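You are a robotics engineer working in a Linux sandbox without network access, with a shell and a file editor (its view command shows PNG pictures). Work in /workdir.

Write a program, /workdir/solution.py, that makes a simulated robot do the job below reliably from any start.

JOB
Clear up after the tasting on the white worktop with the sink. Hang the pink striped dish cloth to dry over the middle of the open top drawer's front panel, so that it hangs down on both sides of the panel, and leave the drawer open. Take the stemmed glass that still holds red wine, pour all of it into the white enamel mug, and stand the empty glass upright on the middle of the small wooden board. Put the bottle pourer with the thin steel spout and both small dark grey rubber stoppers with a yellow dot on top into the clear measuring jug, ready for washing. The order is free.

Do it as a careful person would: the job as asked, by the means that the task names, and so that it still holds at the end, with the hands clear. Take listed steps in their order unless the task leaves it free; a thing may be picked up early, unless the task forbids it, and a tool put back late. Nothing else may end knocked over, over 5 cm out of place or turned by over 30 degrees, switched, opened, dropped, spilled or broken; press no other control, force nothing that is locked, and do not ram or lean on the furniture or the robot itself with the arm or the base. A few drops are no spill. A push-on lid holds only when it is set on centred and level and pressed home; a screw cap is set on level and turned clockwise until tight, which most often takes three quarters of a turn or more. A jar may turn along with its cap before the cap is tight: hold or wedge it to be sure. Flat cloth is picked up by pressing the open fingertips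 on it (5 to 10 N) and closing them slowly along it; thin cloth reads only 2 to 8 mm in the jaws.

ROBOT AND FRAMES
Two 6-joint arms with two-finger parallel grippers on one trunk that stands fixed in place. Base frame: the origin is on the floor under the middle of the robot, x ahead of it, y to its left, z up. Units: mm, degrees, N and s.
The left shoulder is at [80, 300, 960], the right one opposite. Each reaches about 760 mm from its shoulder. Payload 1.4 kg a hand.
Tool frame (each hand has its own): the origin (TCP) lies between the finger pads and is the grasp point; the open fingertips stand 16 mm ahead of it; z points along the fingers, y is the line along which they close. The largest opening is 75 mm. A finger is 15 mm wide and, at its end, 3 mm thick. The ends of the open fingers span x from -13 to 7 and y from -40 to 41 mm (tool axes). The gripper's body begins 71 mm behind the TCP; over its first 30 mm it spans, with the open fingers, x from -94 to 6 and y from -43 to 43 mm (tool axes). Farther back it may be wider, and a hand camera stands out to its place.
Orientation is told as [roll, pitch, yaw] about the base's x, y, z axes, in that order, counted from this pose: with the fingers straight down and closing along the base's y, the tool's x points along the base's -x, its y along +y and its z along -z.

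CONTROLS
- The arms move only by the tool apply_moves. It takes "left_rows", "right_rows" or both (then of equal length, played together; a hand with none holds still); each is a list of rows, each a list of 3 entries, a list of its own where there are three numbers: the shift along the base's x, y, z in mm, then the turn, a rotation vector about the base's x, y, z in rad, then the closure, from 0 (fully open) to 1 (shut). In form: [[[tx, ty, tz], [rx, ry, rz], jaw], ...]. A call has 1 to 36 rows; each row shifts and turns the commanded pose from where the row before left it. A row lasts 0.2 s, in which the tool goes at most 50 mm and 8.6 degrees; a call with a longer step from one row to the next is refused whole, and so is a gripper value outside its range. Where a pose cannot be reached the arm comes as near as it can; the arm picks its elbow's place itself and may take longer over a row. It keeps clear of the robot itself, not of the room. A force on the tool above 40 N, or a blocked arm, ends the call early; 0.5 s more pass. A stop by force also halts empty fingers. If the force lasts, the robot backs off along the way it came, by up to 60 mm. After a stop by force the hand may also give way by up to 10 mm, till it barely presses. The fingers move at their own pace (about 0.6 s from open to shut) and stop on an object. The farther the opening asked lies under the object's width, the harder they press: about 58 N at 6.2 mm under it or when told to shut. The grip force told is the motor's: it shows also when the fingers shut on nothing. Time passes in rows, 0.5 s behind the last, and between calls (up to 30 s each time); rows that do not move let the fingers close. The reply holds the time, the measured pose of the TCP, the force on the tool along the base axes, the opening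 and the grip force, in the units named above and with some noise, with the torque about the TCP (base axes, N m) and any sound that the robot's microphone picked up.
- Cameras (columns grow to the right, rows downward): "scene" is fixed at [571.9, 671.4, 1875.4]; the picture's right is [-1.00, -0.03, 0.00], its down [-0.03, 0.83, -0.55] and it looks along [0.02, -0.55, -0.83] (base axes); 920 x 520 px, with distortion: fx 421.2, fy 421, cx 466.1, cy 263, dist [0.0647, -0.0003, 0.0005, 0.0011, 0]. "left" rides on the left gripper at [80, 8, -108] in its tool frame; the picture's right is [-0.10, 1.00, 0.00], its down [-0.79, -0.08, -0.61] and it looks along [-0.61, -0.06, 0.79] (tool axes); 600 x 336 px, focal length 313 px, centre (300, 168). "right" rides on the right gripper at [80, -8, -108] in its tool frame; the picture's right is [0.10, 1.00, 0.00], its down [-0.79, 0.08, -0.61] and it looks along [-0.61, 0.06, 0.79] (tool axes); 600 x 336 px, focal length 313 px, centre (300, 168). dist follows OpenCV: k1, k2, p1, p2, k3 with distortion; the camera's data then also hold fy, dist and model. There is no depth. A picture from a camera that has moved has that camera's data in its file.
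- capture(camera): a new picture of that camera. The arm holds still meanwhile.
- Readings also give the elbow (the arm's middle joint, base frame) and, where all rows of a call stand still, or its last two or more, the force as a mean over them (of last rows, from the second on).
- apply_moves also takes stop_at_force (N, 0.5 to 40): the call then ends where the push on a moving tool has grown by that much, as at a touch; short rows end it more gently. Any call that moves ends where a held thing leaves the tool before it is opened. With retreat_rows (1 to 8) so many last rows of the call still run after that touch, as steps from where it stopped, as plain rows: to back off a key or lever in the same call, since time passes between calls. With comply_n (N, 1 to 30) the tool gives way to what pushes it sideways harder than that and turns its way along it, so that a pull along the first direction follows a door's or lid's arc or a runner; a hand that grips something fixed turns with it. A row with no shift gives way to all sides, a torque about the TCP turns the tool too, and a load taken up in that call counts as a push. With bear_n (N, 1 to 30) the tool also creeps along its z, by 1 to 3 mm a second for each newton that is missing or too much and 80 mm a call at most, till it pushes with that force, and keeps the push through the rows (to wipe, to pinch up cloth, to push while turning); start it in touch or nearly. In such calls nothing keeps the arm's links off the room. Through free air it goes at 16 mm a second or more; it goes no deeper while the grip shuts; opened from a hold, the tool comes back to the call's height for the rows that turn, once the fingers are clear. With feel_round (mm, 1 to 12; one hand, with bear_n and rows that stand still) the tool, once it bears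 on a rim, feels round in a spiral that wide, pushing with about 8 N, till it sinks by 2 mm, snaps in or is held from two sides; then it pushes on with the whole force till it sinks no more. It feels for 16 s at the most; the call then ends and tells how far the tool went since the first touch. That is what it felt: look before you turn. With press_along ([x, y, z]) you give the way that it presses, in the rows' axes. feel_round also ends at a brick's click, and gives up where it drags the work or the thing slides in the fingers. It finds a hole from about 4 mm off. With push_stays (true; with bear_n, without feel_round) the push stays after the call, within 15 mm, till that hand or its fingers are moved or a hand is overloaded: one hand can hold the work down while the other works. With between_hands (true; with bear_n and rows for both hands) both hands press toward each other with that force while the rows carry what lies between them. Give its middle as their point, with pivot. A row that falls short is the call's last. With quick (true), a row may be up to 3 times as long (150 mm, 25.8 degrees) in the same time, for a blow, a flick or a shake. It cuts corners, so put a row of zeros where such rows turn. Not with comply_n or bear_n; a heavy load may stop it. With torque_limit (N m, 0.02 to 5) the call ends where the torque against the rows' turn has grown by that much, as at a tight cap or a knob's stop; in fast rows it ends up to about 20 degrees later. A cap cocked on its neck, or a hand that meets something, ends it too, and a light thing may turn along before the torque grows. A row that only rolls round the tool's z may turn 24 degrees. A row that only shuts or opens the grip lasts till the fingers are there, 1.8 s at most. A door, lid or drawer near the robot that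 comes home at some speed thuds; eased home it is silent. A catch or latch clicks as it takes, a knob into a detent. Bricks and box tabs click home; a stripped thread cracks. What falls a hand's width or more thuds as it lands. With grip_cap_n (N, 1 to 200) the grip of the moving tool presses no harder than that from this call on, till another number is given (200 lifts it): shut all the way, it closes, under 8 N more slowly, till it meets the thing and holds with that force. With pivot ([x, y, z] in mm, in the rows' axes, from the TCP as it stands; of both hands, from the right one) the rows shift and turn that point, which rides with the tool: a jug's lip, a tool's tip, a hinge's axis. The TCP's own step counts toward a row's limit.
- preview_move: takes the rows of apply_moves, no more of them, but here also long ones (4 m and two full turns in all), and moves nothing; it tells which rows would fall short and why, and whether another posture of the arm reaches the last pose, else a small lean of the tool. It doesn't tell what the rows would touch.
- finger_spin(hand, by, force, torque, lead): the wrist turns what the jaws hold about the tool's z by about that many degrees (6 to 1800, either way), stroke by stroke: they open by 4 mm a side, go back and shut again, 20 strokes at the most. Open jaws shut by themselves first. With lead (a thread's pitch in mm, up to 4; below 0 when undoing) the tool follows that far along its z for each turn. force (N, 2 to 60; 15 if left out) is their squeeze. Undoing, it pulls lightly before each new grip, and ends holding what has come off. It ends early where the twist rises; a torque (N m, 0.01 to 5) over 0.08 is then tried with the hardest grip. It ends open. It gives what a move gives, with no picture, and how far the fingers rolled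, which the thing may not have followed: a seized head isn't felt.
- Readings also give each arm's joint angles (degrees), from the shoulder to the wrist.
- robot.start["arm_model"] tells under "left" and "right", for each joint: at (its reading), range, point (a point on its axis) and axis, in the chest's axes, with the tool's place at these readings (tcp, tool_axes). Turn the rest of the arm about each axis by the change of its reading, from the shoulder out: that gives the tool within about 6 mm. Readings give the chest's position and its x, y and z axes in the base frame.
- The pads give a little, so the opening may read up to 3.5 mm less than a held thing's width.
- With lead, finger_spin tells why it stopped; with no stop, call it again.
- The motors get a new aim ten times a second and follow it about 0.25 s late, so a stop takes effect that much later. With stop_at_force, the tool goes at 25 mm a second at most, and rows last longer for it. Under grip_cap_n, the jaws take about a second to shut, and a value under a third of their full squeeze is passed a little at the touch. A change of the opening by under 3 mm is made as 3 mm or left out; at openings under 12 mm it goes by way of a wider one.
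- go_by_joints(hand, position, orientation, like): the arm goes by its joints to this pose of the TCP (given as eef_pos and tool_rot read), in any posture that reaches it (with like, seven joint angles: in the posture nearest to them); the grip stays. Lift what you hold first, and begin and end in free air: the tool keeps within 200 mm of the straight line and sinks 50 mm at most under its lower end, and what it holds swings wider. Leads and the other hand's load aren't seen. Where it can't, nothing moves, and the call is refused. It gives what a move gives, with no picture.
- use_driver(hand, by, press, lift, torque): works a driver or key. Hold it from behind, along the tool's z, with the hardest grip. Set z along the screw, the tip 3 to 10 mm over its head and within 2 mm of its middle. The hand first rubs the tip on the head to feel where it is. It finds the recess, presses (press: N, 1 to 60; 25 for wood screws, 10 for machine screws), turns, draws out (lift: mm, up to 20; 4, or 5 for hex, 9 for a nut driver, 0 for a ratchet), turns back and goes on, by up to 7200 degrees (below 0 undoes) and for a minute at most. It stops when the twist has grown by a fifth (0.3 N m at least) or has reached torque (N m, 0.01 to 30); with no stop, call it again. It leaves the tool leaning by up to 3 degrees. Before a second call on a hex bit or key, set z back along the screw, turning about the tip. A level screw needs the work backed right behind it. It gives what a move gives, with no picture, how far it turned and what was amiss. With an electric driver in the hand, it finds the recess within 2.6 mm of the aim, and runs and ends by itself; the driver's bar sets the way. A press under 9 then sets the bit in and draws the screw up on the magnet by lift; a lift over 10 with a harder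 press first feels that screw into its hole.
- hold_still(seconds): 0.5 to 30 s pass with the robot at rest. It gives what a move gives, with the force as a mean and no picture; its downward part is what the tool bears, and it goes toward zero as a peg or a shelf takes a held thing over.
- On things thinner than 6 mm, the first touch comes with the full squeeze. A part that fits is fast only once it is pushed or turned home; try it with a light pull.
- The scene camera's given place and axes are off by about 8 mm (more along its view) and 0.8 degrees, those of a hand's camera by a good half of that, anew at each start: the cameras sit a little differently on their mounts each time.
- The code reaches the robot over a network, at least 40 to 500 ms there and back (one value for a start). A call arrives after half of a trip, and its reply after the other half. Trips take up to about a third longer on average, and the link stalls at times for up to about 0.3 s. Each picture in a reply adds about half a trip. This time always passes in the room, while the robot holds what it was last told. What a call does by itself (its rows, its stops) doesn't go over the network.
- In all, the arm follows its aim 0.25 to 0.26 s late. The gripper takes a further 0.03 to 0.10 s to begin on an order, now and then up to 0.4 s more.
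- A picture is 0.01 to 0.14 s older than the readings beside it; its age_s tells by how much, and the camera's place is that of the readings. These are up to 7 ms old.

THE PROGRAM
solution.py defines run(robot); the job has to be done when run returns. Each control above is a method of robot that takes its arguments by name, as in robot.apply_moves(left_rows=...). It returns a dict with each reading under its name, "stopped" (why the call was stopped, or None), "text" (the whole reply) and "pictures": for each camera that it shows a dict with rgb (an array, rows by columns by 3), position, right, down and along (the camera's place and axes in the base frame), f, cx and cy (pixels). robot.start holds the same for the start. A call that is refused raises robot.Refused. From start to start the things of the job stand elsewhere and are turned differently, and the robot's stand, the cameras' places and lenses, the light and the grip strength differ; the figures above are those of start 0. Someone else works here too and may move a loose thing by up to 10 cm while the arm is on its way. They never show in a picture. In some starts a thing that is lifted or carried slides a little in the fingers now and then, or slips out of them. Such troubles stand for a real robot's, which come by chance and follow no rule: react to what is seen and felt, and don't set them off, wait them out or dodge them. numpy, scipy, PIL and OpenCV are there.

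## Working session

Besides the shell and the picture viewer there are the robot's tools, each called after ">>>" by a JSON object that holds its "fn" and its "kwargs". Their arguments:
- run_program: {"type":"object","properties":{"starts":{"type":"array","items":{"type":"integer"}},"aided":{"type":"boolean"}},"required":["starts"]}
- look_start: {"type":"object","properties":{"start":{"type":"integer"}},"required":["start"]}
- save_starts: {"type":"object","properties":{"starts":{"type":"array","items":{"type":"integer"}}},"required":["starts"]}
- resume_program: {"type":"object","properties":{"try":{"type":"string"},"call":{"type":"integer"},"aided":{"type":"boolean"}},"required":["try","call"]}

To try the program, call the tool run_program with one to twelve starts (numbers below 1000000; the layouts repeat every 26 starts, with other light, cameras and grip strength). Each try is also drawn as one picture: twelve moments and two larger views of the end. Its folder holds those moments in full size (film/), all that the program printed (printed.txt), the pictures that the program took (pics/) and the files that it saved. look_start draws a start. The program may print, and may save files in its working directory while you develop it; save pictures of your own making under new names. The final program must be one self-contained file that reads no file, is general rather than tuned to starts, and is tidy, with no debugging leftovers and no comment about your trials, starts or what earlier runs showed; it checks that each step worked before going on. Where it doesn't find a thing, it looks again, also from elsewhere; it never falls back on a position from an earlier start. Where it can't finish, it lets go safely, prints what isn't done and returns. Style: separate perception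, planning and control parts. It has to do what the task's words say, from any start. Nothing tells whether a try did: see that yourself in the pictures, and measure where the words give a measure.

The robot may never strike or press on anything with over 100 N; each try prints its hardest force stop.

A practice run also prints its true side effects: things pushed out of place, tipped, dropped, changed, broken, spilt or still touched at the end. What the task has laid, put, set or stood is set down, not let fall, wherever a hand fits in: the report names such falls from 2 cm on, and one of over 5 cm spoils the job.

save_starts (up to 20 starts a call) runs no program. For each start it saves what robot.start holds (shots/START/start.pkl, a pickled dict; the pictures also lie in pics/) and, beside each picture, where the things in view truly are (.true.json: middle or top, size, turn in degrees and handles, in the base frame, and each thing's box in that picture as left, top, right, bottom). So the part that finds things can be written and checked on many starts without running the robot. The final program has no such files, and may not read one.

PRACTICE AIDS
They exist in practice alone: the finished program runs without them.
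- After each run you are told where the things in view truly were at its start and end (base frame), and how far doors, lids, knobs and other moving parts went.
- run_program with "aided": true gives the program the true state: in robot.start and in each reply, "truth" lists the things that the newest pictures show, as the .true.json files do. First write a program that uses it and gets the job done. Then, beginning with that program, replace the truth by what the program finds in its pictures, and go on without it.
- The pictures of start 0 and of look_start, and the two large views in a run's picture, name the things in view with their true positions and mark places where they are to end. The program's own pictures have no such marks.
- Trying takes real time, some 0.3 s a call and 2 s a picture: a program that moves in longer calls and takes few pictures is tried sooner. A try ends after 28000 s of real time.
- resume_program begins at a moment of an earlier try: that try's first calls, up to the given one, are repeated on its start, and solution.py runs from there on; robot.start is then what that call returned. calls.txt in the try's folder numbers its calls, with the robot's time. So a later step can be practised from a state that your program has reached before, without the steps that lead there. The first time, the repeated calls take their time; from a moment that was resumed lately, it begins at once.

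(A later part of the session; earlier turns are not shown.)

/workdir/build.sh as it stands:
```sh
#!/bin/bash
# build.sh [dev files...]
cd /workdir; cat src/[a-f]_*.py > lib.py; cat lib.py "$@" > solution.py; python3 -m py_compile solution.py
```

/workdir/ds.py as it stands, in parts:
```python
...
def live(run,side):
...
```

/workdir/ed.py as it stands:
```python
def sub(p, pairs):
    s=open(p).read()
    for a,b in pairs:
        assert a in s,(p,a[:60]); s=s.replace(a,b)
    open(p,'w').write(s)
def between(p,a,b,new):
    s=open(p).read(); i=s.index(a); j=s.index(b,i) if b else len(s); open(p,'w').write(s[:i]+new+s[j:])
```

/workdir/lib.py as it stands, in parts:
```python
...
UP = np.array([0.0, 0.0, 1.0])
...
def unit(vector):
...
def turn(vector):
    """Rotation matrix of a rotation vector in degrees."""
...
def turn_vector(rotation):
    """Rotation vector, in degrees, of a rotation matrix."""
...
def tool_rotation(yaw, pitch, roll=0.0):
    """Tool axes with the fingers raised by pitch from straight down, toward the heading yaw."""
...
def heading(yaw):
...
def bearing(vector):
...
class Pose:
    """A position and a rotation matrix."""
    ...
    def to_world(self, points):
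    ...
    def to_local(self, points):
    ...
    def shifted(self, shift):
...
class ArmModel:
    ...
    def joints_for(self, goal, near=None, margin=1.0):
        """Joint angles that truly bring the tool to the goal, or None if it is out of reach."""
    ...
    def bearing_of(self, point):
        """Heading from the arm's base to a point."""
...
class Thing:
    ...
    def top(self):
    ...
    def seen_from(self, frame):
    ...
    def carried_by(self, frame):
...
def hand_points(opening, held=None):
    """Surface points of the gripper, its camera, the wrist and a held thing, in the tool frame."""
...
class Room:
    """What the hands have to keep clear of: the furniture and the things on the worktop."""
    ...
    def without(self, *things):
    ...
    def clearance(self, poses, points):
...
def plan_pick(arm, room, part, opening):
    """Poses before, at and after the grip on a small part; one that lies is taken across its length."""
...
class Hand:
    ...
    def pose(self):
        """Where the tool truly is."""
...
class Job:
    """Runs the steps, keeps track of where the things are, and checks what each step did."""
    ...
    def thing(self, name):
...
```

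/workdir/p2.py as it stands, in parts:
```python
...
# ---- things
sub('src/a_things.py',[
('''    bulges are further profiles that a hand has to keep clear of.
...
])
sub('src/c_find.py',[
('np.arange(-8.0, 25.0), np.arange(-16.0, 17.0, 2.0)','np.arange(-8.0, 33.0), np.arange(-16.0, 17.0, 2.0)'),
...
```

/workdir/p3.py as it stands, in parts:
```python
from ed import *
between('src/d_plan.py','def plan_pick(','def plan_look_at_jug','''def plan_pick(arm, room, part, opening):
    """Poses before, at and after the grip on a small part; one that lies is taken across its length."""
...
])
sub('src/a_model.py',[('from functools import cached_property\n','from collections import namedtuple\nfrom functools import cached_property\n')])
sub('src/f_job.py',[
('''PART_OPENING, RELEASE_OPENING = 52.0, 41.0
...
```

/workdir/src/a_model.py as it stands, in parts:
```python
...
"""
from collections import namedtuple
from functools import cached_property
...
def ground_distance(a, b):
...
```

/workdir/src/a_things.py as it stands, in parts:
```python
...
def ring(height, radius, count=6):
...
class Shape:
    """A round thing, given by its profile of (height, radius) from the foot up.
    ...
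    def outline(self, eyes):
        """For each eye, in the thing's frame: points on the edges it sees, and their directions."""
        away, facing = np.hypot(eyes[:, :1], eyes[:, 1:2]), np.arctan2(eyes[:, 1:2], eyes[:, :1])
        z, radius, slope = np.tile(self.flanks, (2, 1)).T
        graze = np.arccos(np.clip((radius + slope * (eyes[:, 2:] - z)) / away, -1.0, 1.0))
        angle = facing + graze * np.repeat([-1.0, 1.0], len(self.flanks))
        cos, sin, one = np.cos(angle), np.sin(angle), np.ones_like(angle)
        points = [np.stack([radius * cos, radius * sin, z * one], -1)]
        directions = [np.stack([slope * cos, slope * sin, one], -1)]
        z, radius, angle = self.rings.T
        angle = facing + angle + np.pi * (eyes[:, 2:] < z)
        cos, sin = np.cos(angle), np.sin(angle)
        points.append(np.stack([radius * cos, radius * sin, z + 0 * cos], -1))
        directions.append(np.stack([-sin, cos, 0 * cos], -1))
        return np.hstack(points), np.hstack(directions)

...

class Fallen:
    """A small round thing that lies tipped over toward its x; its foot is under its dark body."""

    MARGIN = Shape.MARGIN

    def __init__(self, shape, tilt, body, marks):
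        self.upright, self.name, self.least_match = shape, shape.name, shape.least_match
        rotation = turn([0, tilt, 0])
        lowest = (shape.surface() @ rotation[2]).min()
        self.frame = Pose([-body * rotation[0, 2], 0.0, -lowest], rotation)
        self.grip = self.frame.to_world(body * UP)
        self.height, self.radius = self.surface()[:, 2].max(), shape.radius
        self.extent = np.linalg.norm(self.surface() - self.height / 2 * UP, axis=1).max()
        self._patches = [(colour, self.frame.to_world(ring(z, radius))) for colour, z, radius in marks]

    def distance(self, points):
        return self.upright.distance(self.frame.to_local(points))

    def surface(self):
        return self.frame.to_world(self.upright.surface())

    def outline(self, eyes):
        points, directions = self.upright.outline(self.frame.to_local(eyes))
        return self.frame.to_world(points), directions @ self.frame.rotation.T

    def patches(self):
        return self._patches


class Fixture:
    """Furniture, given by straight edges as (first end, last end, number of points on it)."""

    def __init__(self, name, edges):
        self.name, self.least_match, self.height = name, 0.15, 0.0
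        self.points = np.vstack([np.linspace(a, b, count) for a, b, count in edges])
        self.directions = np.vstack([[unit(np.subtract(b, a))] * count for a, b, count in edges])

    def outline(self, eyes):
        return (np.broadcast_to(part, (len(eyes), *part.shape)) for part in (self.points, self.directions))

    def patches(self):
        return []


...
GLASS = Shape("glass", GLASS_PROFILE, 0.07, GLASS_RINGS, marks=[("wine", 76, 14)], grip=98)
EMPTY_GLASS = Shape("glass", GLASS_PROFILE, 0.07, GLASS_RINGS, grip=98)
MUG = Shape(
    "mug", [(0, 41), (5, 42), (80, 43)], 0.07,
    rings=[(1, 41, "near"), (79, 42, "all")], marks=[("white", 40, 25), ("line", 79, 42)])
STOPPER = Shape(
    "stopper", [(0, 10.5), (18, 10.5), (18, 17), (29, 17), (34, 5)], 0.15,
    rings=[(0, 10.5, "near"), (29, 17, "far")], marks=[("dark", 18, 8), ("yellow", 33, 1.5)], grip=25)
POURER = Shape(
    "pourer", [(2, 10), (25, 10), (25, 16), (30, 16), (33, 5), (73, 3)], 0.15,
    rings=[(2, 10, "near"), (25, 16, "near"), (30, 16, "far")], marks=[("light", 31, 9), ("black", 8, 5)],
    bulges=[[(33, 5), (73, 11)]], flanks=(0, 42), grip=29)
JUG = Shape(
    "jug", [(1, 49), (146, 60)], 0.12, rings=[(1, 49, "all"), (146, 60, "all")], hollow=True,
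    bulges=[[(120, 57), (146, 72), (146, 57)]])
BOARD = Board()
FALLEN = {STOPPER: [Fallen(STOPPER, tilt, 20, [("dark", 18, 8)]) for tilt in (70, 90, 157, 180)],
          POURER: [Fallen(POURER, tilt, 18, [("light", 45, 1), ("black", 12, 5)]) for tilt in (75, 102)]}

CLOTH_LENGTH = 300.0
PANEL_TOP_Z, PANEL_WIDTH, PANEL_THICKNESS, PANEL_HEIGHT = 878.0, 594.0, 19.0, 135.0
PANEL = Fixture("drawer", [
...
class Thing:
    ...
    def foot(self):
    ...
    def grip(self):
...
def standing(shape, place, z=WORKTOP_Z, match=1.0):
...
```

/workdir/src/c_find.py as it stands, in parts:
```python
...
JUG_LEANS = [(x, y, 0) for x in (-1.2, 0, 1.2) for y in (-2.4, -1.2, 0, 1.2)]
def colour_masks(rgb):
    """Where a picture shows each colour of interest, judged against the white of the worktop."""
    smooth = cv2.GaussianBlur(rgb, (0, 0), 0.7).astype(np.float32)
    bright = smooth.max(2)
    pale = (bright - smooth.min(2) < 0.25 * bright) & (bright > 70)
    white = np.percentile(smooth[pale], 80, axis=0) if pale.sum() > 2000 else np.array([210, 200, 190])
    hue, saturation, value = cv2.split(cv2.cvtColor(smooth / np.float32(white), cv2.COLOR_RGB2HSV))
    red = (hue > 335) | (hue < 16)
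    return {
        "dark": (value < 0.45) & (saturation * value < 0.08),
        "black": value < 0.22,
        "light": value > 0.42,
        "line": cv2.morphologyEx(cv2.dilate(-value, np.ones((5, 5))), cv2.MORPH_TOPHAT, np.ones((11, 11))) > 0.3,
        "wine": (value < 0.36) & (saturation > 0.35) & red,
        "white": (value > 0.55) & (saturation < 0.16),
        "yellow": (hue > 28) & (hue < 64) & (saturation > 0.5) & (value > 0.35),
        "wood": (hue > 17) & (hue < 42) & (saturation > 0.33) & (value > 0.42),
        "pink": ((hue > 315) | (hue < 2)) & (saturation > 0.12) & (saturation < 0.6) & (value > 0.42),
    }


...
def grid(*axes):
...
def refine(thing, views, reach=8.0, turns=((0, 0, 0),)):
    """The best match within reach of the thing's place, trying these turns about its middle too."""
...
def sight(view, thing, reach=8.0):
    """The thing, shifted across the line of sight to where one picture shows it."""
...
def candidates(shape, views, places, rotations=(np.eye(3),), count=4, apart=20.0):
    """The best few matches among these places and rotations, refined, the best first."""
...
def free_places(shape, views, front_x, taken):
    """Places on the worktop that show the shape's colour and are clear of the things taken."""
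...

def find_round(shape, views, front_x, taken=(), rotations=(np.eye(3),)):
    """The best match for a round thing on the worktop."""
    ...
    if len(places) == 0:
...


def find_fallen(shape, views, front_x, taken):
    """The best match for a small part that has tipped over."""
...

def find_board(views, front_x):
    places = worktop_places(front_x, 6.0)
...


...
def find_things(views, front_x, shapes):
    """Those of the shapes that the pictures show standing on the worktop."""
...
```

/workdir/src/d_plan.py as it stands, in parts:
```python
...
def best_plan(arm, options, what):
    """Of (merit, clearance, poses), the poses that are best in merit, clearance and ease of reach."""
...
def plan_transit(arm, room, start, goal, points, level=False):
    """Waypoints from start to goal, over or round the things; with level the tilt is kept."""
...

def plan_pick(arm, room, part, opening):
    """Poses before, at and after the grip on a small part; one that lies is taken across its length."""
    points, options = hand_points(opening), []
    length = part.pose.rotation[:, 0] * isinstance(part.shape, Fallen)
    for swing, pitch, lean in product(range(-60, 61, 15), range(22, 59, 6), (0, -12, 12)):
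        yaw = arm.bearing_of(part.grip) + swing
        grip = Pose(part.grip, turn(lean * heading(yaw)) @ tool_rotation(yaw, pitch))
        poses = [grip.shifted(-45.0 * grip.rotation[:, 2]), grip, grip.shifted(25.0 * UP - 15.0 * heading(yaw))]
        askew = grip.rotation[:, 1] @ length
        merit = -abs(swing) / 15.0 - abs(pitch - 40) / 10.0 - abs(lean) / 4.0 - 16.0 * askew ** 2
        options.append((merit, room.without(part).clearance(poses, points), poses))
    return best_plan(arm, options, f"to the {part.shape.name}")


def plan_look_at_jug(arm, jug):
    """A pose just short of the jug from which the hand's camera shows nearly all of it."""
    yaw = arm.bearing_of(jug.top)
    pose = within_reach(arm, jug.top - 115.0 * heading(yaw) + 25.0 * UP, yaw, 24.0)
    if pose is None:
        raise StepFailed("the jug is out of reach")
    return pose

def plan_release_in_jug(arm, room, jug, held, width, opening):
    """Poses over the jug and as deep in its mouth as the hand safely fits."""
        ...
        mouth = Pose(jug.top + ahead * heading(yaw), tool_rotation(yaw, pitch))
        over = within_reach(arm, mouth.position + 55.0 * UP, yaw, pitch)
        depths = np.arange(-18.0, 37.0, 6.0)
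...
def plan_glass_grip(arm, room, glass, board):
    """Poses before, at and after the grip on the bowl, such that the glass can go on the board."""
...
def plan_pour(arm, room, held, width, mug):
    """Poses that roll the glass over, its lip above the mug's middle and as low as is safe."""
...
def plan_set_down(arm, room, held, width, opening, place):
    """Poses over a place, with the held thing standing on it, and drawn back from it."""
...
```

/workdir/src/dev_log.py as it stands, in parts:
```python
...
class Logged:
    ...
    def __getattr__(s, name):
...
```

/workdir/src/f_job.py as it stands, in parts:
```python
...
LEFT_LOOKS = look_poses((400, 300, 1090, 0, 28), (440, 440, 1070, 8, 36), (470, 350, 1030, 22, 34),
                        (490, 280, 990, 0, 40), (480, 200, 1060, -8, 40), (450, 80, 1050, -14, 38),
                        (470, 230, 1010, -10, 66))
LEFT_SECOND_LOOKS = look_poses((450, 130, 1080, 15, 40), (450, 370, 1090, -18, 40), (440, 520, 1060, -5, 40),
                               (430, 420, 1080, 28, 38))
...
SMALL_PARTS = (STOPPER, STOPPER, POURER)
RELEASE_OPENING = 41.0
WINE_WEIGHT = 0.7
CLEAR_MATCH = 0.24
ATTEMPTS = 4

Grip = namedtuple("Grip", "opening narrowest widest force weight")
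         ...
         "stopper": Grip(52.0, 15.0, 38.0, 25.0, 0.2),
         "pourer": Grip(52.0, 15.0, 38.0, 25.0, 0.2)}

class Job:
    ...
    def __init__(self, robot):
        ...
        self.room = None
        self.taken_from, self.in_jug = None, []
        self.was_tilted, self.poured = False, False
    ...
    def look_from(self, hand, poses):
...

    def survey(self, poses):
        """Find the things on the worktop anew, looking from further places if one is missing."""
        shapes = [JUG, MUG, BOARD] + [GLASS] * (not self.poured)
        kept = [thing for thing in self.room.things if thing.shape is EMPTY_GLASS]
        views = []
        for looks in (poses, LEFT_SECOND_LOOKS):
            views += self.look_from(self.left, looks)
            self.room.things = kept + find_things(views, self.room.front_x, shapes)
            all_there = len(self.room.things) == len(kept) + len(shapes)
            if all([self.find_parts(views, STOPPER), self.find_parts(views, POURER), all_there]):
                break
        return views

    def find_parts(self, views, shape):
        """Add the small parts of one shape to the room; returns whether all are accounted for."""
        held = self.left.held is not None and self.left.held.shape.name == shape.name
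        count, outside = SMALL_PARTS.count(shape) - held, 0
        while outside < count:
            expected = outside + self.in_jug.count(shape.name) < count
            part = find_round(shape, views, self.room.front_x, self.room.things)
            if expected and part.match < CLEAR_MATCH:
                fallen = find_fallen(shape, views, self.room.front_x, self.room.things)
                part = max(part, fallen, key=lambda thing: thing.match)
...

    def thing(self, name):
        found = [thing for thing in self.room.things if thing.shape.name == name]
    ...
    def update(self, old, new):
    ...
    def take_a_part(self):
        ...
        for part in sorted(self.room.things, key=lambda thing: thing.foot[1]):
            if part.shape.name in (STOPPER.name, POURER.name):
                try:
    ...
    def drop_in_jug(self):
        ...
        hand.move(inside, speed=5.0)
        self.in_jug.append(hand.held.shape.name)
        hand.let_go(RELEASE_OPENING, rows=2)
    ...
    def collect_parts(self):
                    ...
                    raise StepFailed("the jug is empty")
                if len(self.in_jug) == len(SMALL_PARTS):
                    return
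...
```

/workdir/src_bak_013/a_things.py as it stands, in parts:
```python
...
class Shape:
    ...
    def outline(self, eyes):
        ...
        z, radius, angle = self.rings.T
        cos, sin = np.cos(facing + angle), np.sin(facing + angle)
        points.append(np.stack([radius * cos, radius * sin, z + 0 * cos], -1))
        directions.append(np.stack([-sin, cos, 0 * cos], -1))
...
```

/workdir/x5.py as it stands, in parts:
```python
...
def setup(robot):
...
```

```bash
cd /workdir && python3 - <<'EOF'
from ed import *
between('src/a_things.py','class Fallen:','class Fixture:','''class Fallen:
    """A small round thing that lies tipped over toward its x; its foot is under its body."""

    MARGIN = Shape.MARGIN

    def __init__(self, shape, tilt, body, rings):
        self.name, self.least_match = shape.name, 0.2
        self.upright = Shape(shape.name, shape.profile, 0.0, [(z, radius, "all") for z, radius in rings])
        rotation = turn([0, tilt, 0])
        lowest = (shape.surface() @ rotation[2]).min()
        self.frame = Pose([-body * rotation[0, 2], 0.0, -lowest], rotation)
        self.grip = self.frame.to_world(body * UP)
        self.height, self.radius = self.surface()[:, 2].max(), shape.radius
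        self.extent = np.linalg.norm(self.surface() - self.height / 2 * UP, axis=1).max()

    def distance(self, points):
        return self.upright.distance(self.frame.to_local(points))

    def surface(self):
        return self.frame.to_world(self.upright.surface())

    def outline(self, eyes):
        """As for a Shape; edges that it hides itself, or that run toward the eye, are put out of sight."""
        eyes = self.frame.to_local(eyes)
        points, directions = self.upright.outline(eyes)
        toward = unit(eyes[:, None] - points)
        hidden = np.abs((toward * unit(directions)).sum(-1)) > 0.85
        for step in (6.0, 12.0, 18.0, 24.0, 30.0):
            ahead = points + step * toward
            radius = np.interp(ahead[..., 2], *self.upright.profile.T, left=0.0, right=0.0)
            hidden |= np.hypot(ahead[..., 0], ahead[..., 1]) < radius - 1.0
        return self.frame.to_world(points) + 1e5 * hidden[..., None] * UP, directions @ self.frame.rotation.T

    def patches(self):
        return [("dim", self.grip + ring(0.0, 7.0))]


''')
between('src/a_things.py','FALLEN = {','\nCLOTH_LENGTH','''FALLEN = {STOPPER: [Fallen(STOPPER, tilt, 20, [(0, 10.5), (18, 17), (29, 17)]) for tilt in (71, 180)],
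          POURER: [Fallen(POURER, 76, 22, [(2, 10), (25, 16), (30, 16)])]}
''')
sub('src/a_things.py',[('''        angle = facing + angle + np.pi * (eyes[:, 2:] < z)
        cos, sin = np.cos(angle), np.sin(angle)
''','''        cos, sin = np.cos(facing + angle), np.sin(facing + angle)
''')])
sub('src/c_find.py',[('''        "black": value < 0.22,
''','''        "black": value < 0.22,
        "dim": value < 0.7,
''')])
EOF
./build.sh; cat > e25.py <<'EOF'
from ds import *
for run,first in [('runs/015_start222',64)]+[(r,None) for r in sorted(glob.glob('runs/017_*')) if not r.endswith(('224','223'))]:
    L,A,V=live(run,'left'); W=[v for v in V if v.call>=first][:8] if first else V[-8:]
    T={tuple(t['centre']):t for v in W for t in v.truth if any(w in t['name'] for w in('stopper','pourer'))}
    print(run,[(t['name'][-7:],t['centre'],t['tilt']) for t in T.values()])
    for views in (W[:4],W):
        big=find_things(views,577.,[JUG,MUG,BOARD,GLASS]); s=''; t0=time.time()
        for shape in (STOPPER,STOPPER,STOPPER,POURER,POURER):
            a=find_round(shape,views,577.,big); b=find_fallen(shape,views,577.,big)
            s+='\n     %s up %s %.2f | fallen %s %.2f tilt %.0f yaw %.0f'%(shape.name,a.foot[:2],a.match,b.grip[:2],b.match,turn_vector(b.shape.frame.rotation)[1],bearing(b.pose.rotation[:,0]))
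            c=max(a,b,key=lambda t:t.match)
            if c.match>0.24: big.append(c)
        print('  ',len(views),'views %.0fs'%(time.time()-t0),s)
        break
EOF
python3 e25.py
```

```text
Still running in the background as job /tmp/bash_jobs.1000/ed4c41b57550 (pid 4795).
```

```bash
cat /tmp/bash_jobs.1000/ed4c41b57550/stdout /tmp/bash_jobs.1000/ed4c41b57550/stderr; top -bn1 | head -12
```

```text
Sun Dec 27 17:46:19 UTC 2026
top - 17:46:20 up  5:00,  0 users,  load average: 1.53, 1.10, 0.84
Tasks: 85 total, 2 running, 83 sleep, 0 d-sleep, 0 stopped, 0 zombie
%Cpu(s): 47.8 us,  8.7 sy,  0.0 ni, 37.0 id,  2.2 wa,  0.0 hi,  2.2 si,  2.2 st 
MiB Mem :   3984.7 total,   3382.2 free,    480.9 used,    343.4 buff/cache     
MiB Swap:      0.0 total,      0.0 free,      0.0 used.   3503.8 avail Mem 

  PID USER      PR  NI    VIRT    RES    SHR S  %CPU  %MEM     TIME+ COMMAND
 4804 agent     20   0  681176 212756  55608 R 100.7   5.2  10:11.97 python3.13
  443 root      20   0   38952  22320   5492 S   4.8   0.5   4:37.94 python3.13
    1 root      10 -10   68032  13740   9976 S   0.0   0.3   2:26.57 process_a+
    2 root      20   0       0      0      0 S   0.0   0.0   0:00.01 kthreadd
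    3 root      20   0       0      0      0 S   0.0   0.0   0:00.00 pool_work+
```

```bash
kill -- -$(cat /tmp/bash_jobs.1000/ed4c41b57550/pid); cd /workdir && python3 - <<'EOF'
from ed import *
sub('src/a_things.py',[('FALLEN = {','''LUMP = Shape("lump", [(3, 9), (9, 14), (16, 16), (23, 14), (29, 9)], 0.0,
             rings=[(7, 13, "near"), (25, 13, "far")], marks=[("dim", 16, 7)])
FALLEN = {''')])
between('src/c_find.py','def find_round(','def find_board','''def find_round(shape, views, front_x, taken=()):
    """The best match for a round thing that stands on the worktop."""
    places = free_places(shape, views, front_x, taken)
    if len(places) == 0:
        return standing(shape, np.zeros(2), match=0.0)
    found = candidates(shape, views, places)[0]
    return refine(found, views, 5.0, JUG_LEANS) if shape is JUG else found


def find_fallen(shape, views, front_x, taken):
    """The best match for a small part that has tipped over, tried where lumps of its size show."""
    lumps = candidates(LUMP, views, free_places(LUMP, views, front_x, taken), count=6)
    steps = np.arange(-9.0, 10.0, 3.0)
    places = np.vstack([lump.foot + grid(steps, steps, [0.0]) for lump in lumps])
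    rotations = [turn(yaw * UP) for yaw in range(0, 360, 20)]
    found = [thing for fallen in FALLEN[shape] for thing in candidates(fallen, views, places, rotations, count=3)]
    return refine(max(found, key=lambda thing: thing.match), views, 4.0, [yaw * UP for yaw in range(-18, 19, 6)])


''')
EOF
./build.sh; timeout 500 python3 -u e25.py
```

```text
runs/015_start222 [('stopper', [597.0, 234.0, 925.0], 71), ('stopper', [632.0, 387.0, 927.0], 0), (' pourer', [588.0, 336.0, 928.0], 76)]
   4 views 28s 
     stopper up [630.3 386.7] 0.31 | fallen [592.3 234. ] 0.39 tilt 71 yaw 168
     stopper up [630.3 386.7] 0.31 | fallen [592.3 337.7] 0.19 tilt 71 yaw -148
     stopper up [645.3 112.7] 0.02 | fallen [592.3 337.7] 0.19 tilt 71 yaw -148
     pourer up [862.3 266.3] 0.04 | fallen [601.7 341.7] 0.27 tilt 76 yaw -154
     pourer up [862.3 266.3] 0.04 | fallen [601.7 341.7] 0.27 tilt 76 yaw -154
runs/017_start220 [('stopper', [620.0, 243.0, 925.0], 71), ('stopper', [642.0, 341.0, 925.0], 71), (' pourer', [683.0, 268.0, 948.0], 0)]
   4 views 30s 
     stopper up [584.3 242.3] 0.03 | fallen [641.7 336.3] 0.36 tilt 71 yaw -60
     stopper up [584.3 242.3] 0.03 | fallen [614. 241.] 0.38 tilt 71 yaw -174
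     stopper up [584.3 242.3] 0.03 | fallen [639.  337.3] 0.20 tilt 71 yaw 180
     pourer up [682.  266.3] 0.35 | fallen [634.7 336. ] 0.17 tilt 76 yaw -174
     pourer up [832.7 103.3] 0.06 | fallen [634.7 336. ] 0.17 tilt 76 yaw -174
runs/017_start221 [('stopper', [646.0, 270.0, 925.0], 71), ('stopper', [646.0, 345.0, 927.0], 0), (' pourer', [696.0, 288.0, 948.0], 0)]
   4 views 29s 
     stopper up [643.7 344.7] 0.37 | fallen [645.7 270.7] 0.30 tilt 71 yaw 12
     stopper up [608.7 110.7] 0.02 | fallen [645.7 270.7] 0.30 tilt 71 yaw 12
     stopper up [608.7 110.7] 0.02 | fallen [628.  268.3] 0.18 tilt 71 yaw 180
     pourer up [694.  288.3] 0.24 | fallen [639.7 268.7] 0.24 tilt 76 yaw 174
     pourer up [694.  288.3] 0.24 | fallen [713.3 625.7] 0.13 tilt 76 yaw -160
runs/017_start226 [('stopper', [624.0, 264.0, 927.0], 0), ('stopper', [635.0, 377.0, 925.0], 71), (' pourer', [692.0, 276.0, 948.0], 0)]
   4 views 25s 
     stopper up [624.  263.7] 0.39 | fallen [635.3 379. ] 0.33 tilt 71 yaw 74
     stopper up [625.7 124.7] 0.02 | fallen [635.3 379. ] 0.33 tilt 71 yaw 74
     stopper up [625.7 124.7] 0.02 | fallen [635.7 379. ] 0.33 tilt 71 yaw 72
     pourer up [692.  275.3] 0.25 | fallen [634.3 373.3] 0.16 tilt 76 yaw -106
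     pourer up [866.7 295.7] 0.07 | fallen [634.3 373.3] 0.16 tilt 76 yaw -106
```

```bash
cd /workdir && python3 - <<'EOF'
from ed import *
sub('src/a_model.py',[('from collections import namedtuple','from collections import Counter, namedtuple')])
sub('src/a_things.py',[('FALLEN = {STOPPER: [','FALLEN = {"stopper": ['),('          POURER: [Fallen','          "pourer": [Fallen'),('shape.name, 0.2\n','shape.name, 0.23\n')])
sub('src/c_find.py',[('def find_fallen(shape, views','def find_fallen(name, views'),('for fallen in FALLEN[shape]','for fallen in FALLEN[name]')])
between('src/f_job.py','    def survey(','    def thing(','''    def survey(self, poses):
        """Find the things on the worktop anew, looking from further places if one is missing."""
        room, views = self.room, []
        shapes = [JUG, MUG, BOARD] + [GLASS] * (not self.poured) + list(SMALL_PARTS)
        kept = [thing for thing in room.things if thing.shape is EMPTY_GLASS]
        for looks in (poses, LEFT_SECOND_LOOKS):
            views += self.look_from(self.left, looks)
            room.things = kept + find_things(views, room.front_x, shapes)
            for name in filter(FALLEN.get, self.take_stock().elements()):
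                part = find_fallen(name, views, room.front_x, room.things)
                room.things += [part] * bool(part.is_seen)
            if not self.take_stock():
                break
        return views

    def take_stock(self):
        """The things that are missing; a part that is seen outside no longer counts as in the jug."""
        unseen = ALL_THINGS - Counter(thing.shape.name for thing in self.room.things + [self.left.held] if thing)
        self.in_jug &= unseen
        return unseen - self.in_jug

''')
sub('src/f_job.py',[('CLEAR_MATCH = 0.24\n',''),
('RELEASE_OPENING = 41.0\n','ALL_THINGS = Counter(shape.name for shape in (JUG, MUG, BOARD, GLASS) + SMALL_PARTS)\nRELEASE_OPENING = 41.0\n'),
('self.taken_from, self.in_jug = None, []','self.taken_from, self.in_jug = None, Counter()'),
('self.in_jug.append(hand.held.shape.name)','self.in_jug[hand.held.shape.name] += 1'),
('if len(self.in_jug) == len(SMALL_PARTS)','if sum(self.in_jug.values()) == len(SMALL_PARTS)'),
('if part.shape.name in (STOPPER.name, POURER.name)','if part.shape.name in FALLEN'),
])
EOF
./build.sh; cat > t5.py <<'EOF'
from ds import *
L,A,V=live('runs/015_start222','left')
base=dict(glass=standing(EMPTY_GLASS,(690,40),920),mug=standing(MUG,(769,190)),jug=standing(JUG,(629,460)),board=standing(BOARD,(690,40)))
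shape={'s':STOPPER,'p':POURER}[sys.argv[1]]
xs=range(590,800,20); t0=time.time()
print('     '+' '.join('%9d'%x for x in xs))
for y in range(200,440,20):
    s='%4d '%y
    for x in xs:
        part=standing(shape,(x,y))
        if ground_distance(part.foot,base['jug'].foot)<70 or ground_distance(part.foot,base['mug'].foot)<62 or (x>705 and y>315): s+='         .'; continue
        room=Room(577.,None,list(base.values())+[part])
        try:
            b,g,l=plan_pick(A,room,part,52.); z=g.rotation[:,2]
            s+=' %3.0f/%2.0f/%2.0f'%(bearing(z),np.degrees(np.arccos(-z[2])),room.without(part).clearance([b,g,l],hand_points(52.)))
        except StepFailed: s+='      FAIL'
    print(s,flush=True)
print(time.time()-t0)
EOF
timeout 550 python3 t5.py s
```

```text
           590       610       630       650       670       690       710       730       750       770       790
 200  -11/40/15 -11/40/15 -10/40/15 -10/40/15 -10/46/15  -9/52/15         .         .         .         .         .
 220   -9/40/15  -9/40/15  -8/40/15  -8/40/15  -8/46/15  -8/46/15 -22/52/10         .         .         .         .
 240   -7/40/15  -7/40/15  -7/40/15  -6/40/15  -6/46/15  -6/46/15 -21/52/12      FAIL         .         .         .
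 260   -5/40/15  -5/40/15  -5/40/15  -4/40/15  -4/40/15  -4/46/15  -4/52/15 -10/53/ 6      FAIL      FAIL      FAIL
 280   -3/40/15  -3/40/15  -3/40/15  -2/40/15  -2/40/15  -2/46/15  -2/52/15  -8/53/12      FAIL      FAIL      FAIL
 300   -1/40/15  -1/40/15  -1/40/15  -1/40/15  -1/40/15  -0/46/15  -0/52/15  -6/53/12      FAIL      FAIL      FAIL
 320    2/40/15   1/40/15   1/40/15   1/40/15   1/40/15   1/46/15         .         .         .         .         .
 340   19/58/15  34/58/15  48/58/15  48/58/15  11/59/13  33/52/13         .         .         .         .         .
 360   36/58/15  51/58/15  43/59/13  58/59/ 9  42/59/ 9  29/53/11         .         .         .         .         .
 380   53/58/15  68/58/12  60/59/ 4      FAIL      FAIL      FAIL         .         .         .         .         .
 400   55/58/ 7         .         .         .      FAIL      FAIL         .         .         .         .         .
 420          .         .         .         .         .      FAIL         .         .         .         .         .
91.28459596633911
```

```bash
cd /workdir && python3 - <<'EOF'
from ed import *
between('src/d_plan.py','def plan_pick(','def plan_look_at_jug','''def plan_pick(arm, room, part, opening):
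    """Poses before, at and after the grip on a small part.

    One that lies is taken across its length; a pourer that is hard to get at, by its spout.
    """
    points, options = hand_points(opening), []
    length = part.pose.rotation[:, 0] * isinstance(part.shape, Fallen)
    ways = [(0.0, pitch) for pitch in range(22, 59, 6)]
    ways += [(22.0, pitch) for pitch in range(52, 71, 6) if part.shape is POURER]
    for swing, (rise, pitch), lean in product(range(-60, 61, 15), ways, (0, -12, 12)):
        yaw = arm.bearing_of(part.grip) + swing
        grip = Pose(part.grip + rise * UP, turn(lean * heading(yaw)) @ tool_rotation(yaw, pitch))
        poses = [grip.shifted(-45.0 * grip.rotation[:, 2]), grip, grip.shifted(25.0 * UP - 15.0 * heading(yaw))]
        askew = grip.rotation[:, 1] @ length
        merit = -abs(swing) / 15.0 - abs(pitch - 40) / 10.0 - abs(lean) / 4.0 - rise / 4.0 - 16.0 * askew ** 2
        options.append((merit, room.without(part).clearance(poses, points), poses))
    return best_plan(arm, options, f"to the {part.shape.name}")


''')
sub('src/d_plan.py',[('mouth.position + 55.0 * UP, yaw, pitch)','mouth.position + (np.linalg.norm(held.foot) + 30.0) * UP, yaw, pitch)')])
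sub('src/f_job.py',[('"pourer": Grip(52.0, 15.0','"pourer": Grip(52.0, 4.0')])
EOF
./build.sh; cat > t6.py <<'EOF'
from ds import *
L,A,V=live('runs/015_start222','left')
def things(**k):
    d=dict(glass=standing(GLASS,(650,200)),mug=standing(MUG,(769,190)),jug=standing(JUG,(629,460)),board=standing(BOARD,(690,40)),p=standing(POURER,(687,310)),s1=standing(STOPPER,(610,280)),s2=standing(STOPPER,(610,340)))
    d.update(k); return d
def table(name,xs,ys,f):
    print(name,' '.join('%7d'%x for x in xs))
    for y in ys:
        s='%4d  '%y
        for x in xs:
            try: s+=' %7s'%f(x,y)
            except StepFailed as e: s+=' %7s'%('F:'+str(e)[-5:])
        print(s,flush=True)
def free(t,d,m=8): return all(o is t or o.shape is BOARD or ground_distance(o.foot,t.foot)>o.shape.radius+t.shape.radius+m for o in d.values())
d=things(); room=Room(577.,None,d.values()); b,g,l=plan_glass_grip(A,room,d['glass'],d['board']); HG=d['glass'].seen_from(g); LG=l
b,g,l=plan_pick(A,room,d['s1'],52.); HS=d['s1'].seen_from(g); LS=l
def mug(x,y):
    d=things(mug=standing(MUG,(x,y)))
    if not free(d['mug'],d): return '.'
    room=Room(577.,None,d.values()).without(d['glass']); P=plan_pour(A,room,HG,63.,d['mug']); plan_transit(A,room,LG,P[0],hand_points(63.,HG),True)
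    return '%d/%.0f'%(len(P),A.joints_for(P[-1])[2])
def board(x,y):
    d=things(board=standing(BOARD,(x,y))); room=Room(577.,None,d.values()).without(d['glass']); o,dn,bk=plan_set_down(A,room,HG,63.,75.,d['board'].top)
    return '%.0f'%ground_distance(HG.carried_by(dn).foot,(x,y))
def glass(x,y):
    d=things(glass=standing(GLASS,(x,y)))
    if not free(d['glass'],d): return '.'
    room=Room(577.,None,d.values()); P=plan_glass_grip(A,room,d['glass'],d['board']); plan_transit(A,room,LEFT_LOOKS[0],P[0],hand_points(75.))
    return '%.0f'%room.without(d['glass']).clearance(P,hand_points(75.))
def jug(x,y):
    d=things(jug=standing(JUG,(x,y)))
    if not free(d['jug'],d): return '.'
    room=Room(577.,None,d.values()).without(d['s1'],d['glass']); lk=plan_look_at_jug(A,d['jug']); plan_transit(A,room,LS,lk,hand_points(23.,HS))
    o,i=plan_release_in_jug(A,room,d['jug'],HS,23.,41.); plan_transit(A,room,lk,o,hand_points(23.,HS))
    return '%.0f'%(i.position[2]-d['jug'].top[2])
def pourer(x,y):
    d=things(p=standing(POURER,(x,y)))
    if not free(d['p'],d): return '.'
    room=Room(577.,None,[d[k] for k in('p','mug','jug')]); b,g,l=plan_pick(A,room,d['p'],52.); H=d['p'].seen_from(g); room=room.without(d['p'])
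    lk=plan_look_at_jug(A,d['jug']); plan_transit(A,room,l,lk,hand_points(23.,H))
    o,i=plan_release_in_jug(A,room,d['jug'],H,31.,41.); plan_transit(A,room,lk,o,hand_points(23.,H))
    return '%.0f/%.0f'%(g.position[2]-910,i.position[2]-d['jug'].top[2])
for w in sys.argv[1:]:
    if w=='m': table('mug  ',range(710,880,30),range(100,290,35),mug)
    if w=='b': table('board',range(630,840,35),range(-100,130,45),board)
    if w=='g': table('glass',range(610,760,28),range(100,300,32),glass)
    if w=='j': table('jug  ',range(620,700,25),range(400,570,40),jug)
    if w=='p': table('pour ',range(650,800,27),range(255,390,27),pourer)
EOF
(timeout 550 python3 t6.py m j > v/o1.txt 2>&1 &) ; timeout 550 python3 t6.py b g p; sleep 5; cat v/o1.txt
```

```text
board     630     665     700     735     770     805
-100         0       0      18 F: down F: down F: down
 -55         0       0       0 F: down F: down F: down
 -10         0       0       0       4 F: down F: down
  35         0       0       0       0      18 F: down
  80         0       0       0       0       4 F: down
 125         0       0       0       0       0 F: down
glass     610     638     666     694     722     750
 100        15      15      15      15      15      13
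 132        15      15      15      15       .       .
 164        15      15      15       .       .       .
 196        15      15      15       .       .       .
 228         .      15      15       .       .       .
 260         .       .       .       .       .       .
 292         .       .       .       .       .       7
pour      650     677     704     731     758     785
 255         .   29/-6   29/-6   29/-6       .       .
 282         .   29/-6   29/-6   51/-6   51/-6 F:ourer
 309     29/-6   29/-6   29/-6   51/-6   51/-6 F:ourer
 336         .   29/-6   29/-6   29/-6   51/-6 F:ourer
 363     51/-6   29/-6   29/-6   51/-6   51/-6 F:ourer
mug       710     740     770     800     830     860
 100     11/76   11/63   11/44 F:uring F:uring F:uring
 135     11/80   11/67   11/51 F:uring F:uring F:uring
 170         .   11/71   11/56   10/46 F:uring F:uring
 205         .   11/73   11/59   10/46 F:uring F:uring
 240         .   11/75   11/61   11/41 F:uring F:uring
 275         .       .   11/62   11/43 F:uring F:uring
jug       620     645     670     695
 400         .       .       .       6
 440        -6       0       0       6
 480        -6       0       6      12
 520         0       0       6      12
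 560         0       6      12      12
```

```bash
cd /workdir && cat > x7.py <<'EOF'
def experiment(robot):
    setup(robot)
    rng = np.random.default_rng(int(abs(robot.start['left_eef_pos'][0] * 10) + robot.start['right_eef_pos'][2] * 10))
    plain = robot.__getattr__('apply_moves'); J = Job(robot)
    todo = dict(cloth=rng.uniform(0.15, 0.8), glass=int(rng.integers(1, 5)), part=(int(rng.integers(0, 3)), int(rng.integers(3, 6))))
    print('fakes', todo, file=DETAIL)
    def faked(**k):
        r, l = k.get('right_rows'), k.get('left_rows')
        if r and len(r) > 24 and J.right.opening == 0 and 'cloth' in todo:
            n = int(todo.pop('cloth') * 36); r = [list(x) for x in r]
            for row in r[n:n + 5]: row[2] = 0.6
            k['right_rows'] = r; print('fake cloth at row', n, 'of', len(r))
        if l and J.left.held is not None and len(l) > 5:
            l = [list(x) for x in l]
            if J.left.held.shape.name == 'glass' and 'glass' in todo:
                n = todo.pop('glass')
                for row in l[:n]: row[2] = 0.05
                k['left_rows'] = l; print('fake glass rows', n)
            elif J.left.held.shape.name != 'glass' and 'part' in todo and sum(J.in_jug.values()) == todo['part'][0]:
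                n = todo.pop('part')[1]
                for row in l[n:n + 2]: row[2] = 0.3
                k['left_rows'] = l + [[[0, 0, 0], [0, 0, 0], 1.0]] * 3; print('fake', J.left.held.shape.name, n, len(l))
        return plain(**k)
    robot.apply_moves = faked
    print(J.run())
EOF
./build.sh src/dev_log.py x5.py x7.py
```

```text
(no output)
```

>>> {"fn": "run_program", "kwargs": {"starts": [230,231,232,233], "aided": true}}

```text
start 230: the program ran to its end; ended at 635 s after 265 calls; force stops 0; side effects: none; picture: runs/018_start230/film.png
truly, at the start (base frame, mm): dish cloth middle [721.0, -199.0, 911.0], its own corners [[563.0, -354.0, 907.0], [865.0, -357.0, 911.0], [873.0, -53.0, 911.0], [571.0, -51.0, 910.0]], 100% lying open; used tasting glass middle [650.0, 200.0, 986.0], turned 0.0 degrees; enamel mug middle [785.0, 190.0, 950.0], turned 0.0 degrees; wooden box lid middle [658.0, 42.0, 915.0], turned 91.0 degrees; vacuum stopper middle [610.0, 280.0, 927.0], turned 0.0 degrees; measuring jug middle [626.0, 475.0, 984.0], turned 90.0 degrees; vacuum stopper middle [610.0, 340.0, 927.0], turned 0.0 degrees; bottle pourer middle [687.0, 310.0, 948.0], turned 0.0 degrees; top drawer middle [674.0, -209.0, 787.0], slid to 150.0 (shut 0.0, open 475.0); opened wine bottle middle [355.0, -665.0, 1030.0], turned 180.0 degrees; opened wine bottle middle [245.0, -665.0, 1030.0], turned 180.0 degrees
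truly, at the end (base frame, mm): dish cloth middle [472.0, -217.0, 820.0], its own corners [[419.0, -331.0, 733.0], [526.0, -334.0, 768.0], [558.0, -167.0, 768.0], [422.0, -172.0, 790.0]], 30% lying open; used tasting glass middle [657.0, 44.0, 996.0], turned -18.0 degrees; enamel mug middle [785.0, 190.0, 950.0], turned 0.0 degrees; wooden box lid middle [658.0, 42.0, 915.0], turned 91.0 degrees; vacuum stopper middle [640.0, 454.0, 932.0], turned 86.0 degrees; measuring jug middle [626.0, 475.0, 984.0], turned 90.0 degrees; vacuum stopper middle [630.0, 355.0, 927.0], turned 46.0 degrees; bottle pourer middle [643.0, 334.0, 927.0], turned 108.0 degrees; opened wine bottle middle [355.0, -665.0, 1030.0], turned 180.0 degrees; opened wine bottle middle [245.0, -665.0, 1030.0], turned 180.0 degrees; top drawer middle [674.0, -209.0, 787.0], slid to 150.0 (shut 0.0, open 475.0)
truly, parts that move: top drawer slides from 0 (shut) to 475 (open) mm: 150 at the start, 150 to 150 on the way, 150 at the end; kettle switch turns from 0 (shut) to 14 (open) degrees: 0 at the start, 0 to 0 on the way, 0 at the end; spray bottle trigger turns from 0 (shut) to 20 (open) degrees: -0 at the start, -0 to -0 on the way, -0 at the end; tap spout turns from 0 (shut) to 60 (open) degrees: 0 at the start, 0 to 0 on the way, 0 at the end
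fake cloth at row 26 of 36
fake glass rows 4
Trouble: the glass slipped in the fingers.
Trouble: the stopper is no longer where it was found.
  [note] 162 heard: thud
fake pourer 4 7
Trouble: the pourer slipped in the fingers.
Trouble: the stopper slipped in the fingers.
Trouble: a small part was not found.
['putting the pourer and the stoppers into the jug']

start 231: the program ran to its end; ended at 649 s after 299 calls; force stops 0; side effects: none; picture: runs/018_start231/film.png
truly, at the start (base frame, mm): dish cloth middle [721.0, -199.0, 911.0], its own corners [[563.0, -354.0, 907.0], [865.0, -357.0, 911.0], [873.0, -53.0, 911.0], [571.0, -51.0, 910.0]], 100% lying open; used tasting glass middle [650.0, 200.0, 986.0], turned 0.0 degrees; enamel mug middle [785.0, 190.0, 950.0], turned 0.0 degrees; wooden box lid middle [636.0, 53.0, 915.0], turned -74.0 degrees; vacuum stopper middle [610.0, 280.0, 927.0], turned 0.0 degrees; measuring jug middle [626.0, 475.0, 984.0], turned 90.0 degrees; vacuum stopper middle [610.0, 340.0, 927.0], turned 0.0 degrees; bottle pourer middle [687.0, 310.0, 948.0], turned 0.0 degrees; top drawer middle [674.0, -209.0, 787.0], slid to 150.0 (shut 0.0, open 475.0); opened wine bottle middle [355.0, -665.0, 1030.0], turned 180.0 degrees; opened wine bottle middle [245.0, -665.0, 1030.0], turned 180.0 degrees
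truly, at the end (base frame, mm): dish cloth middle [612.0, -207.0, 873.0], its own corners [[600.0, -327.0, 768.0], [713.0, -363.0, 911.0], [717.0, -59.0, 911.0], [552.0, -91.0, 768.0]], 53% lying open; used tasting glass middle [635.0, 52.0, 996.0], turned -15.0 degrees; enamel mug middle [785.0, 190.0, 950.0], turned 0.0 degrees; wooden box lid middle [636.0, 53.0, 915.0], turned -74.0 degrees; vacuum stopper middle [615.0, 462.0, 934.0], turned 71.0 degrees; measuring jug middle [626.0, 475.0, 984.0], turned 90.0 degrees; vacuum stopper middle [627.0, 492.0, 935.0], turned -24.0 degrees; bottle pourer middle [644.0, 450.0, 951.0], turned 25.0 degrees; opened wine bottle middle [355.0, -665.0, 1030.0], turned 180.0 degrees; opened wine bottle middle [245.0, -665.0, 1030.0], turned 180.0 degrees; top drawer middle [674.0, -209.0, 787.0], slid to 150.0 (shut 0.0, open 475.0)
truly, parts that move: top drawer slides from 0 (shut) to 475 (open) mm: 150 at the start, 150 to 150 on the way, 150 at the end; kettle switch turns from 0 (shut) to 14 (open) degrees: 0 at the start, 0 to 0 on the way, 0 at the end; spray bottle trigger turns from 0 (shut) to 20 (open) degrees: -0 at the start, -0 to -0 on the way, -0 at the end; tap spout turns from 0 (shut) to 60 (open) degrees: 0 at the start, 0 to 0 on the way, 0 at the end; tap lever turns from 0 (shut) to 40 (open) degrees: 0 at the start, 0 to 0 on the way, 0 at the end
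fake cloth at row 13 of 36
Trouble: the cloth does not hang over the middle of the panel.
Trouble: the cloth is no longer where it was found.
Trouble: the cloth is no longer where it was found.
Trouble: the cloth is no longer where it was found.
fake glass rows 2
Trouble: the glass slipped in the fingers.
Trouble: the stopper is no longer where it was found.
  [note] 206 heard: thud
fake pourer 3 7
Trouble: the pourer slipped in the fingers.
["hanging the cloth over the drawer's panel"]

start 232: the program ran to its end; ended at 556 s after 257 calls; force stops 0; side effects: none; picture: runs/018_start232/film.png
truly, at the start (base frame, mm): dish cloth middle [721.0, -199.0, 911.0], its own corners [[563.0, -354.0, 907.0], [865.0, -357.0, 911.0], [873.0, -53.0, 911.0], [571.0, -51.0, 910.0]], 100% lying open; used tasting glass middle [650.0, 200.0, 986.0], turned 0.0 degrees; enamel mug middle [785.0, 190.0, 950.0], turned 0.0 degrees; wooden box lid middle [688.0, 25.0, 915.0], turned -2.0 degrees; vacuum stopper middle [610.0, 280.0, 927.0], turned 0.0 degrees; measuring jug middle [626.0, 475.0, 984.0], turned 90.0 degrees; vacuum stopper middle [610.0, 340.0, 927.0], turned 0.0 degrees; bottle pourer middle [687.0, 310.0, 948.0], turned 0.0 degrees; top drawer middle [674.0, -209.0, 787.0], slid to 150.0 (shut 0.0, open 475.0); opened wine bottle middle [355.0, -665.0, 1030.0], turned 180.0 degrees; opened wine bottle middle [245.0, -665.0, 1030.0], turned 180.0 degrees
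truly, at the end (base frame, mm): dish cloth middle [468.0, -210.0, 822.0], its own corners [[426.0, -346.0, 737.0], [547.0, -307.0, 768.0], [538.0, -160.0, 768.0], [429.0, -121.0, 788.0]], 31% lying open; used tasting glass middle [683.0, 27.0, 996.0], turned -19.0 degrees; enamel mug middle [785.0, 190.0, 950.0], turned 0.0 degrees; wooden box lid middle [688.0, 25.0, 915.0], turned -2.0 degrees; vacuum stopper middle [641.0, 437.0, 932.0], turned 122.0 degrees; measuring jug middle [626.0, 475.0, 984.0], turned 90.0 degrees; vacuum stopper middle [653.0, 472.0, 938.0], turned -178.0 degrees; bottle pourer middle [604.0, 457.0, 947.0], turned 13.0 degrees; opened wine bottle middle [355.0, -665.0, 1030.0], turned 180.0 degrees; opened wine bottle middle [245.0, -665.0, 1030.0], turned 180.0 degrees; top drawer middle [674.0, -209.0, 787.0], slid to 150.0 (shut 0.0, open 475.0)
truly, parts that move: top drawer slides from 0 (shut) to 475 (open) mm: 150 at the start, 150 to 150 on the way, 150 at the end; kettle switch turns from 0 (shut) to 14 (open) degrees: 0 at the start, 0 to 0 on the way, 0 at the end; second drawer slides from 0 (shut) to 475 (open) mm: 0 at the start, 0 to 0 on the way, 0 at the end; spray bottle trigger turns from 0 (shut) to 20 (open) degrees: -0 at the start, -0 to -0 on the way, -0 at the end; tap spout turns from 0 (shut) to 60 (open) degrees: 0 at the start, 0 to 0 on the way, 0 at the end
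fake cloth at row 27 of 36
fake glass rows 3
Trouble: the glass slipped in the fingers.
  [note] 151 heard: thud
  [note] 172 heard: thud
Trouble: the stopper is no longer where it was found.
fake stopper 4 7
Trouble: the stopper slipped in the fingers.
[]

start 233: the program ran to its end; ended at 599 s after 278 calls; force stops 0; side effects: none; picture: runs/018_start233/film.png
truly, at the start (base frame, mm): dish cloth middle [721.0, -199.0, 911.0], its own corners [[563.0, -354.0, 907.0], [865.0, -357.0, 911.0], [873.0, -53.0, 911.0], [571.0, -51.0, 910.0]], 100% lying open; used tasting glass middle [650.0, 200.0, 986.0], turned 0.0 degrees; enamel mug middle [785.0, 190.0, 950.0], turned 0.0 degrees; wooden box lid middle [697.0, 21.0, 915.0], turned -14.0 degrees; vacuum stopper middle [610.0, 280.0, 927.0], turned 0.0 degrees; measuring jug middle [626.0, 475.0, 984.0], turned 90.0 degrees; vacuum stopper middle [610.0, 340.0, 927.0], turned 0.0 degrees; bottle pourer middle [687.0, 310.0, 948.0], turned 0.0 degrees; top drawer middle [674.0, -209.0, 787.0], slid to 150.0 (shut 0.0, open 475.0); opened wine bottle middle [355.0, -665.0, 1030.0], turned 180.0 degrees; opened wine bottle middle [245.0, -665.0, 1030.0], turned 180.0 degrees
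truly, at the end (base frame, mm): dish cloth middle [462.0, -204.0, 849.0], its own corners [[496.0, -209.0, 853.0], [505.0, -272.0, 785.0], [511.0, -172.0, 779.0], [489.0, -201.0, 873.0]], 20% lying open; used tasting glass middle [696.0, 22.0, 996.0], turned -15.0 degrees; enamel mug middle [785.0, 190.0, 950.0], turned 0.0 degrees; wooden box lid middle [697.0, 21.0, 915.0], turned -14.0 degrees; vacuum stopper middle [615.0, 486.0, 931.0], turned -67.0 degrees; measuring jug middle [626.0, 475.0, 984.0], turned 90.0 degrees; vacuum stopper middle [646.0, 437.0, 957.0], turned 80.0 degrees; bottle pourer middle [633.0, 463.0, 944.0], turned 54.0 degrees; opened wine bottle middle [355.0, -665.0, 1030.0], turned 180.0 degrees; opened wine bottle middle [245.0, -665.0, 1030.0], turned 180.0 degrees; top drawer middle [674.0, -209.0, 787.0], slid to 150.0 (shut 0.0, open 475.0)
truly, parts that move: top drawer slides from 0 (shut) to 475 (open) mm: 150 at the start, 150 to 150 on the way, 150 at the end; kettle switch turns from 0 (shut) to 14 (open) degrees: 0 at the start, 0 to 0 on the way, 0 at the end; spray bottle trigger turns from 0 (shut) to 20 (open) degrees: -0 at the start, -0 to -0 on the way, -0 at the end; tap spout turns from 0 (shut) to 60 (open) degrees: 0 at the start, 0 to 0 on the way, 0 at the end
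fake cloth at row 7 of 36
Trouble: the cloth does not hang over the middle of the panel.
Trouble: the cloth does not hang over the middle of the panel.
Trouble: the cloth was not found on the worktop.
Trouble: the cloth was not found on the worktop.
fake glass rows 4
Trouble: the glass slipped in the fingers.
fake stopper 5 7
Trouble: the stopper slipped in the fingers.
  [note] 217 heard: thud
["hanging the cloth over the drawer's panel"]
```

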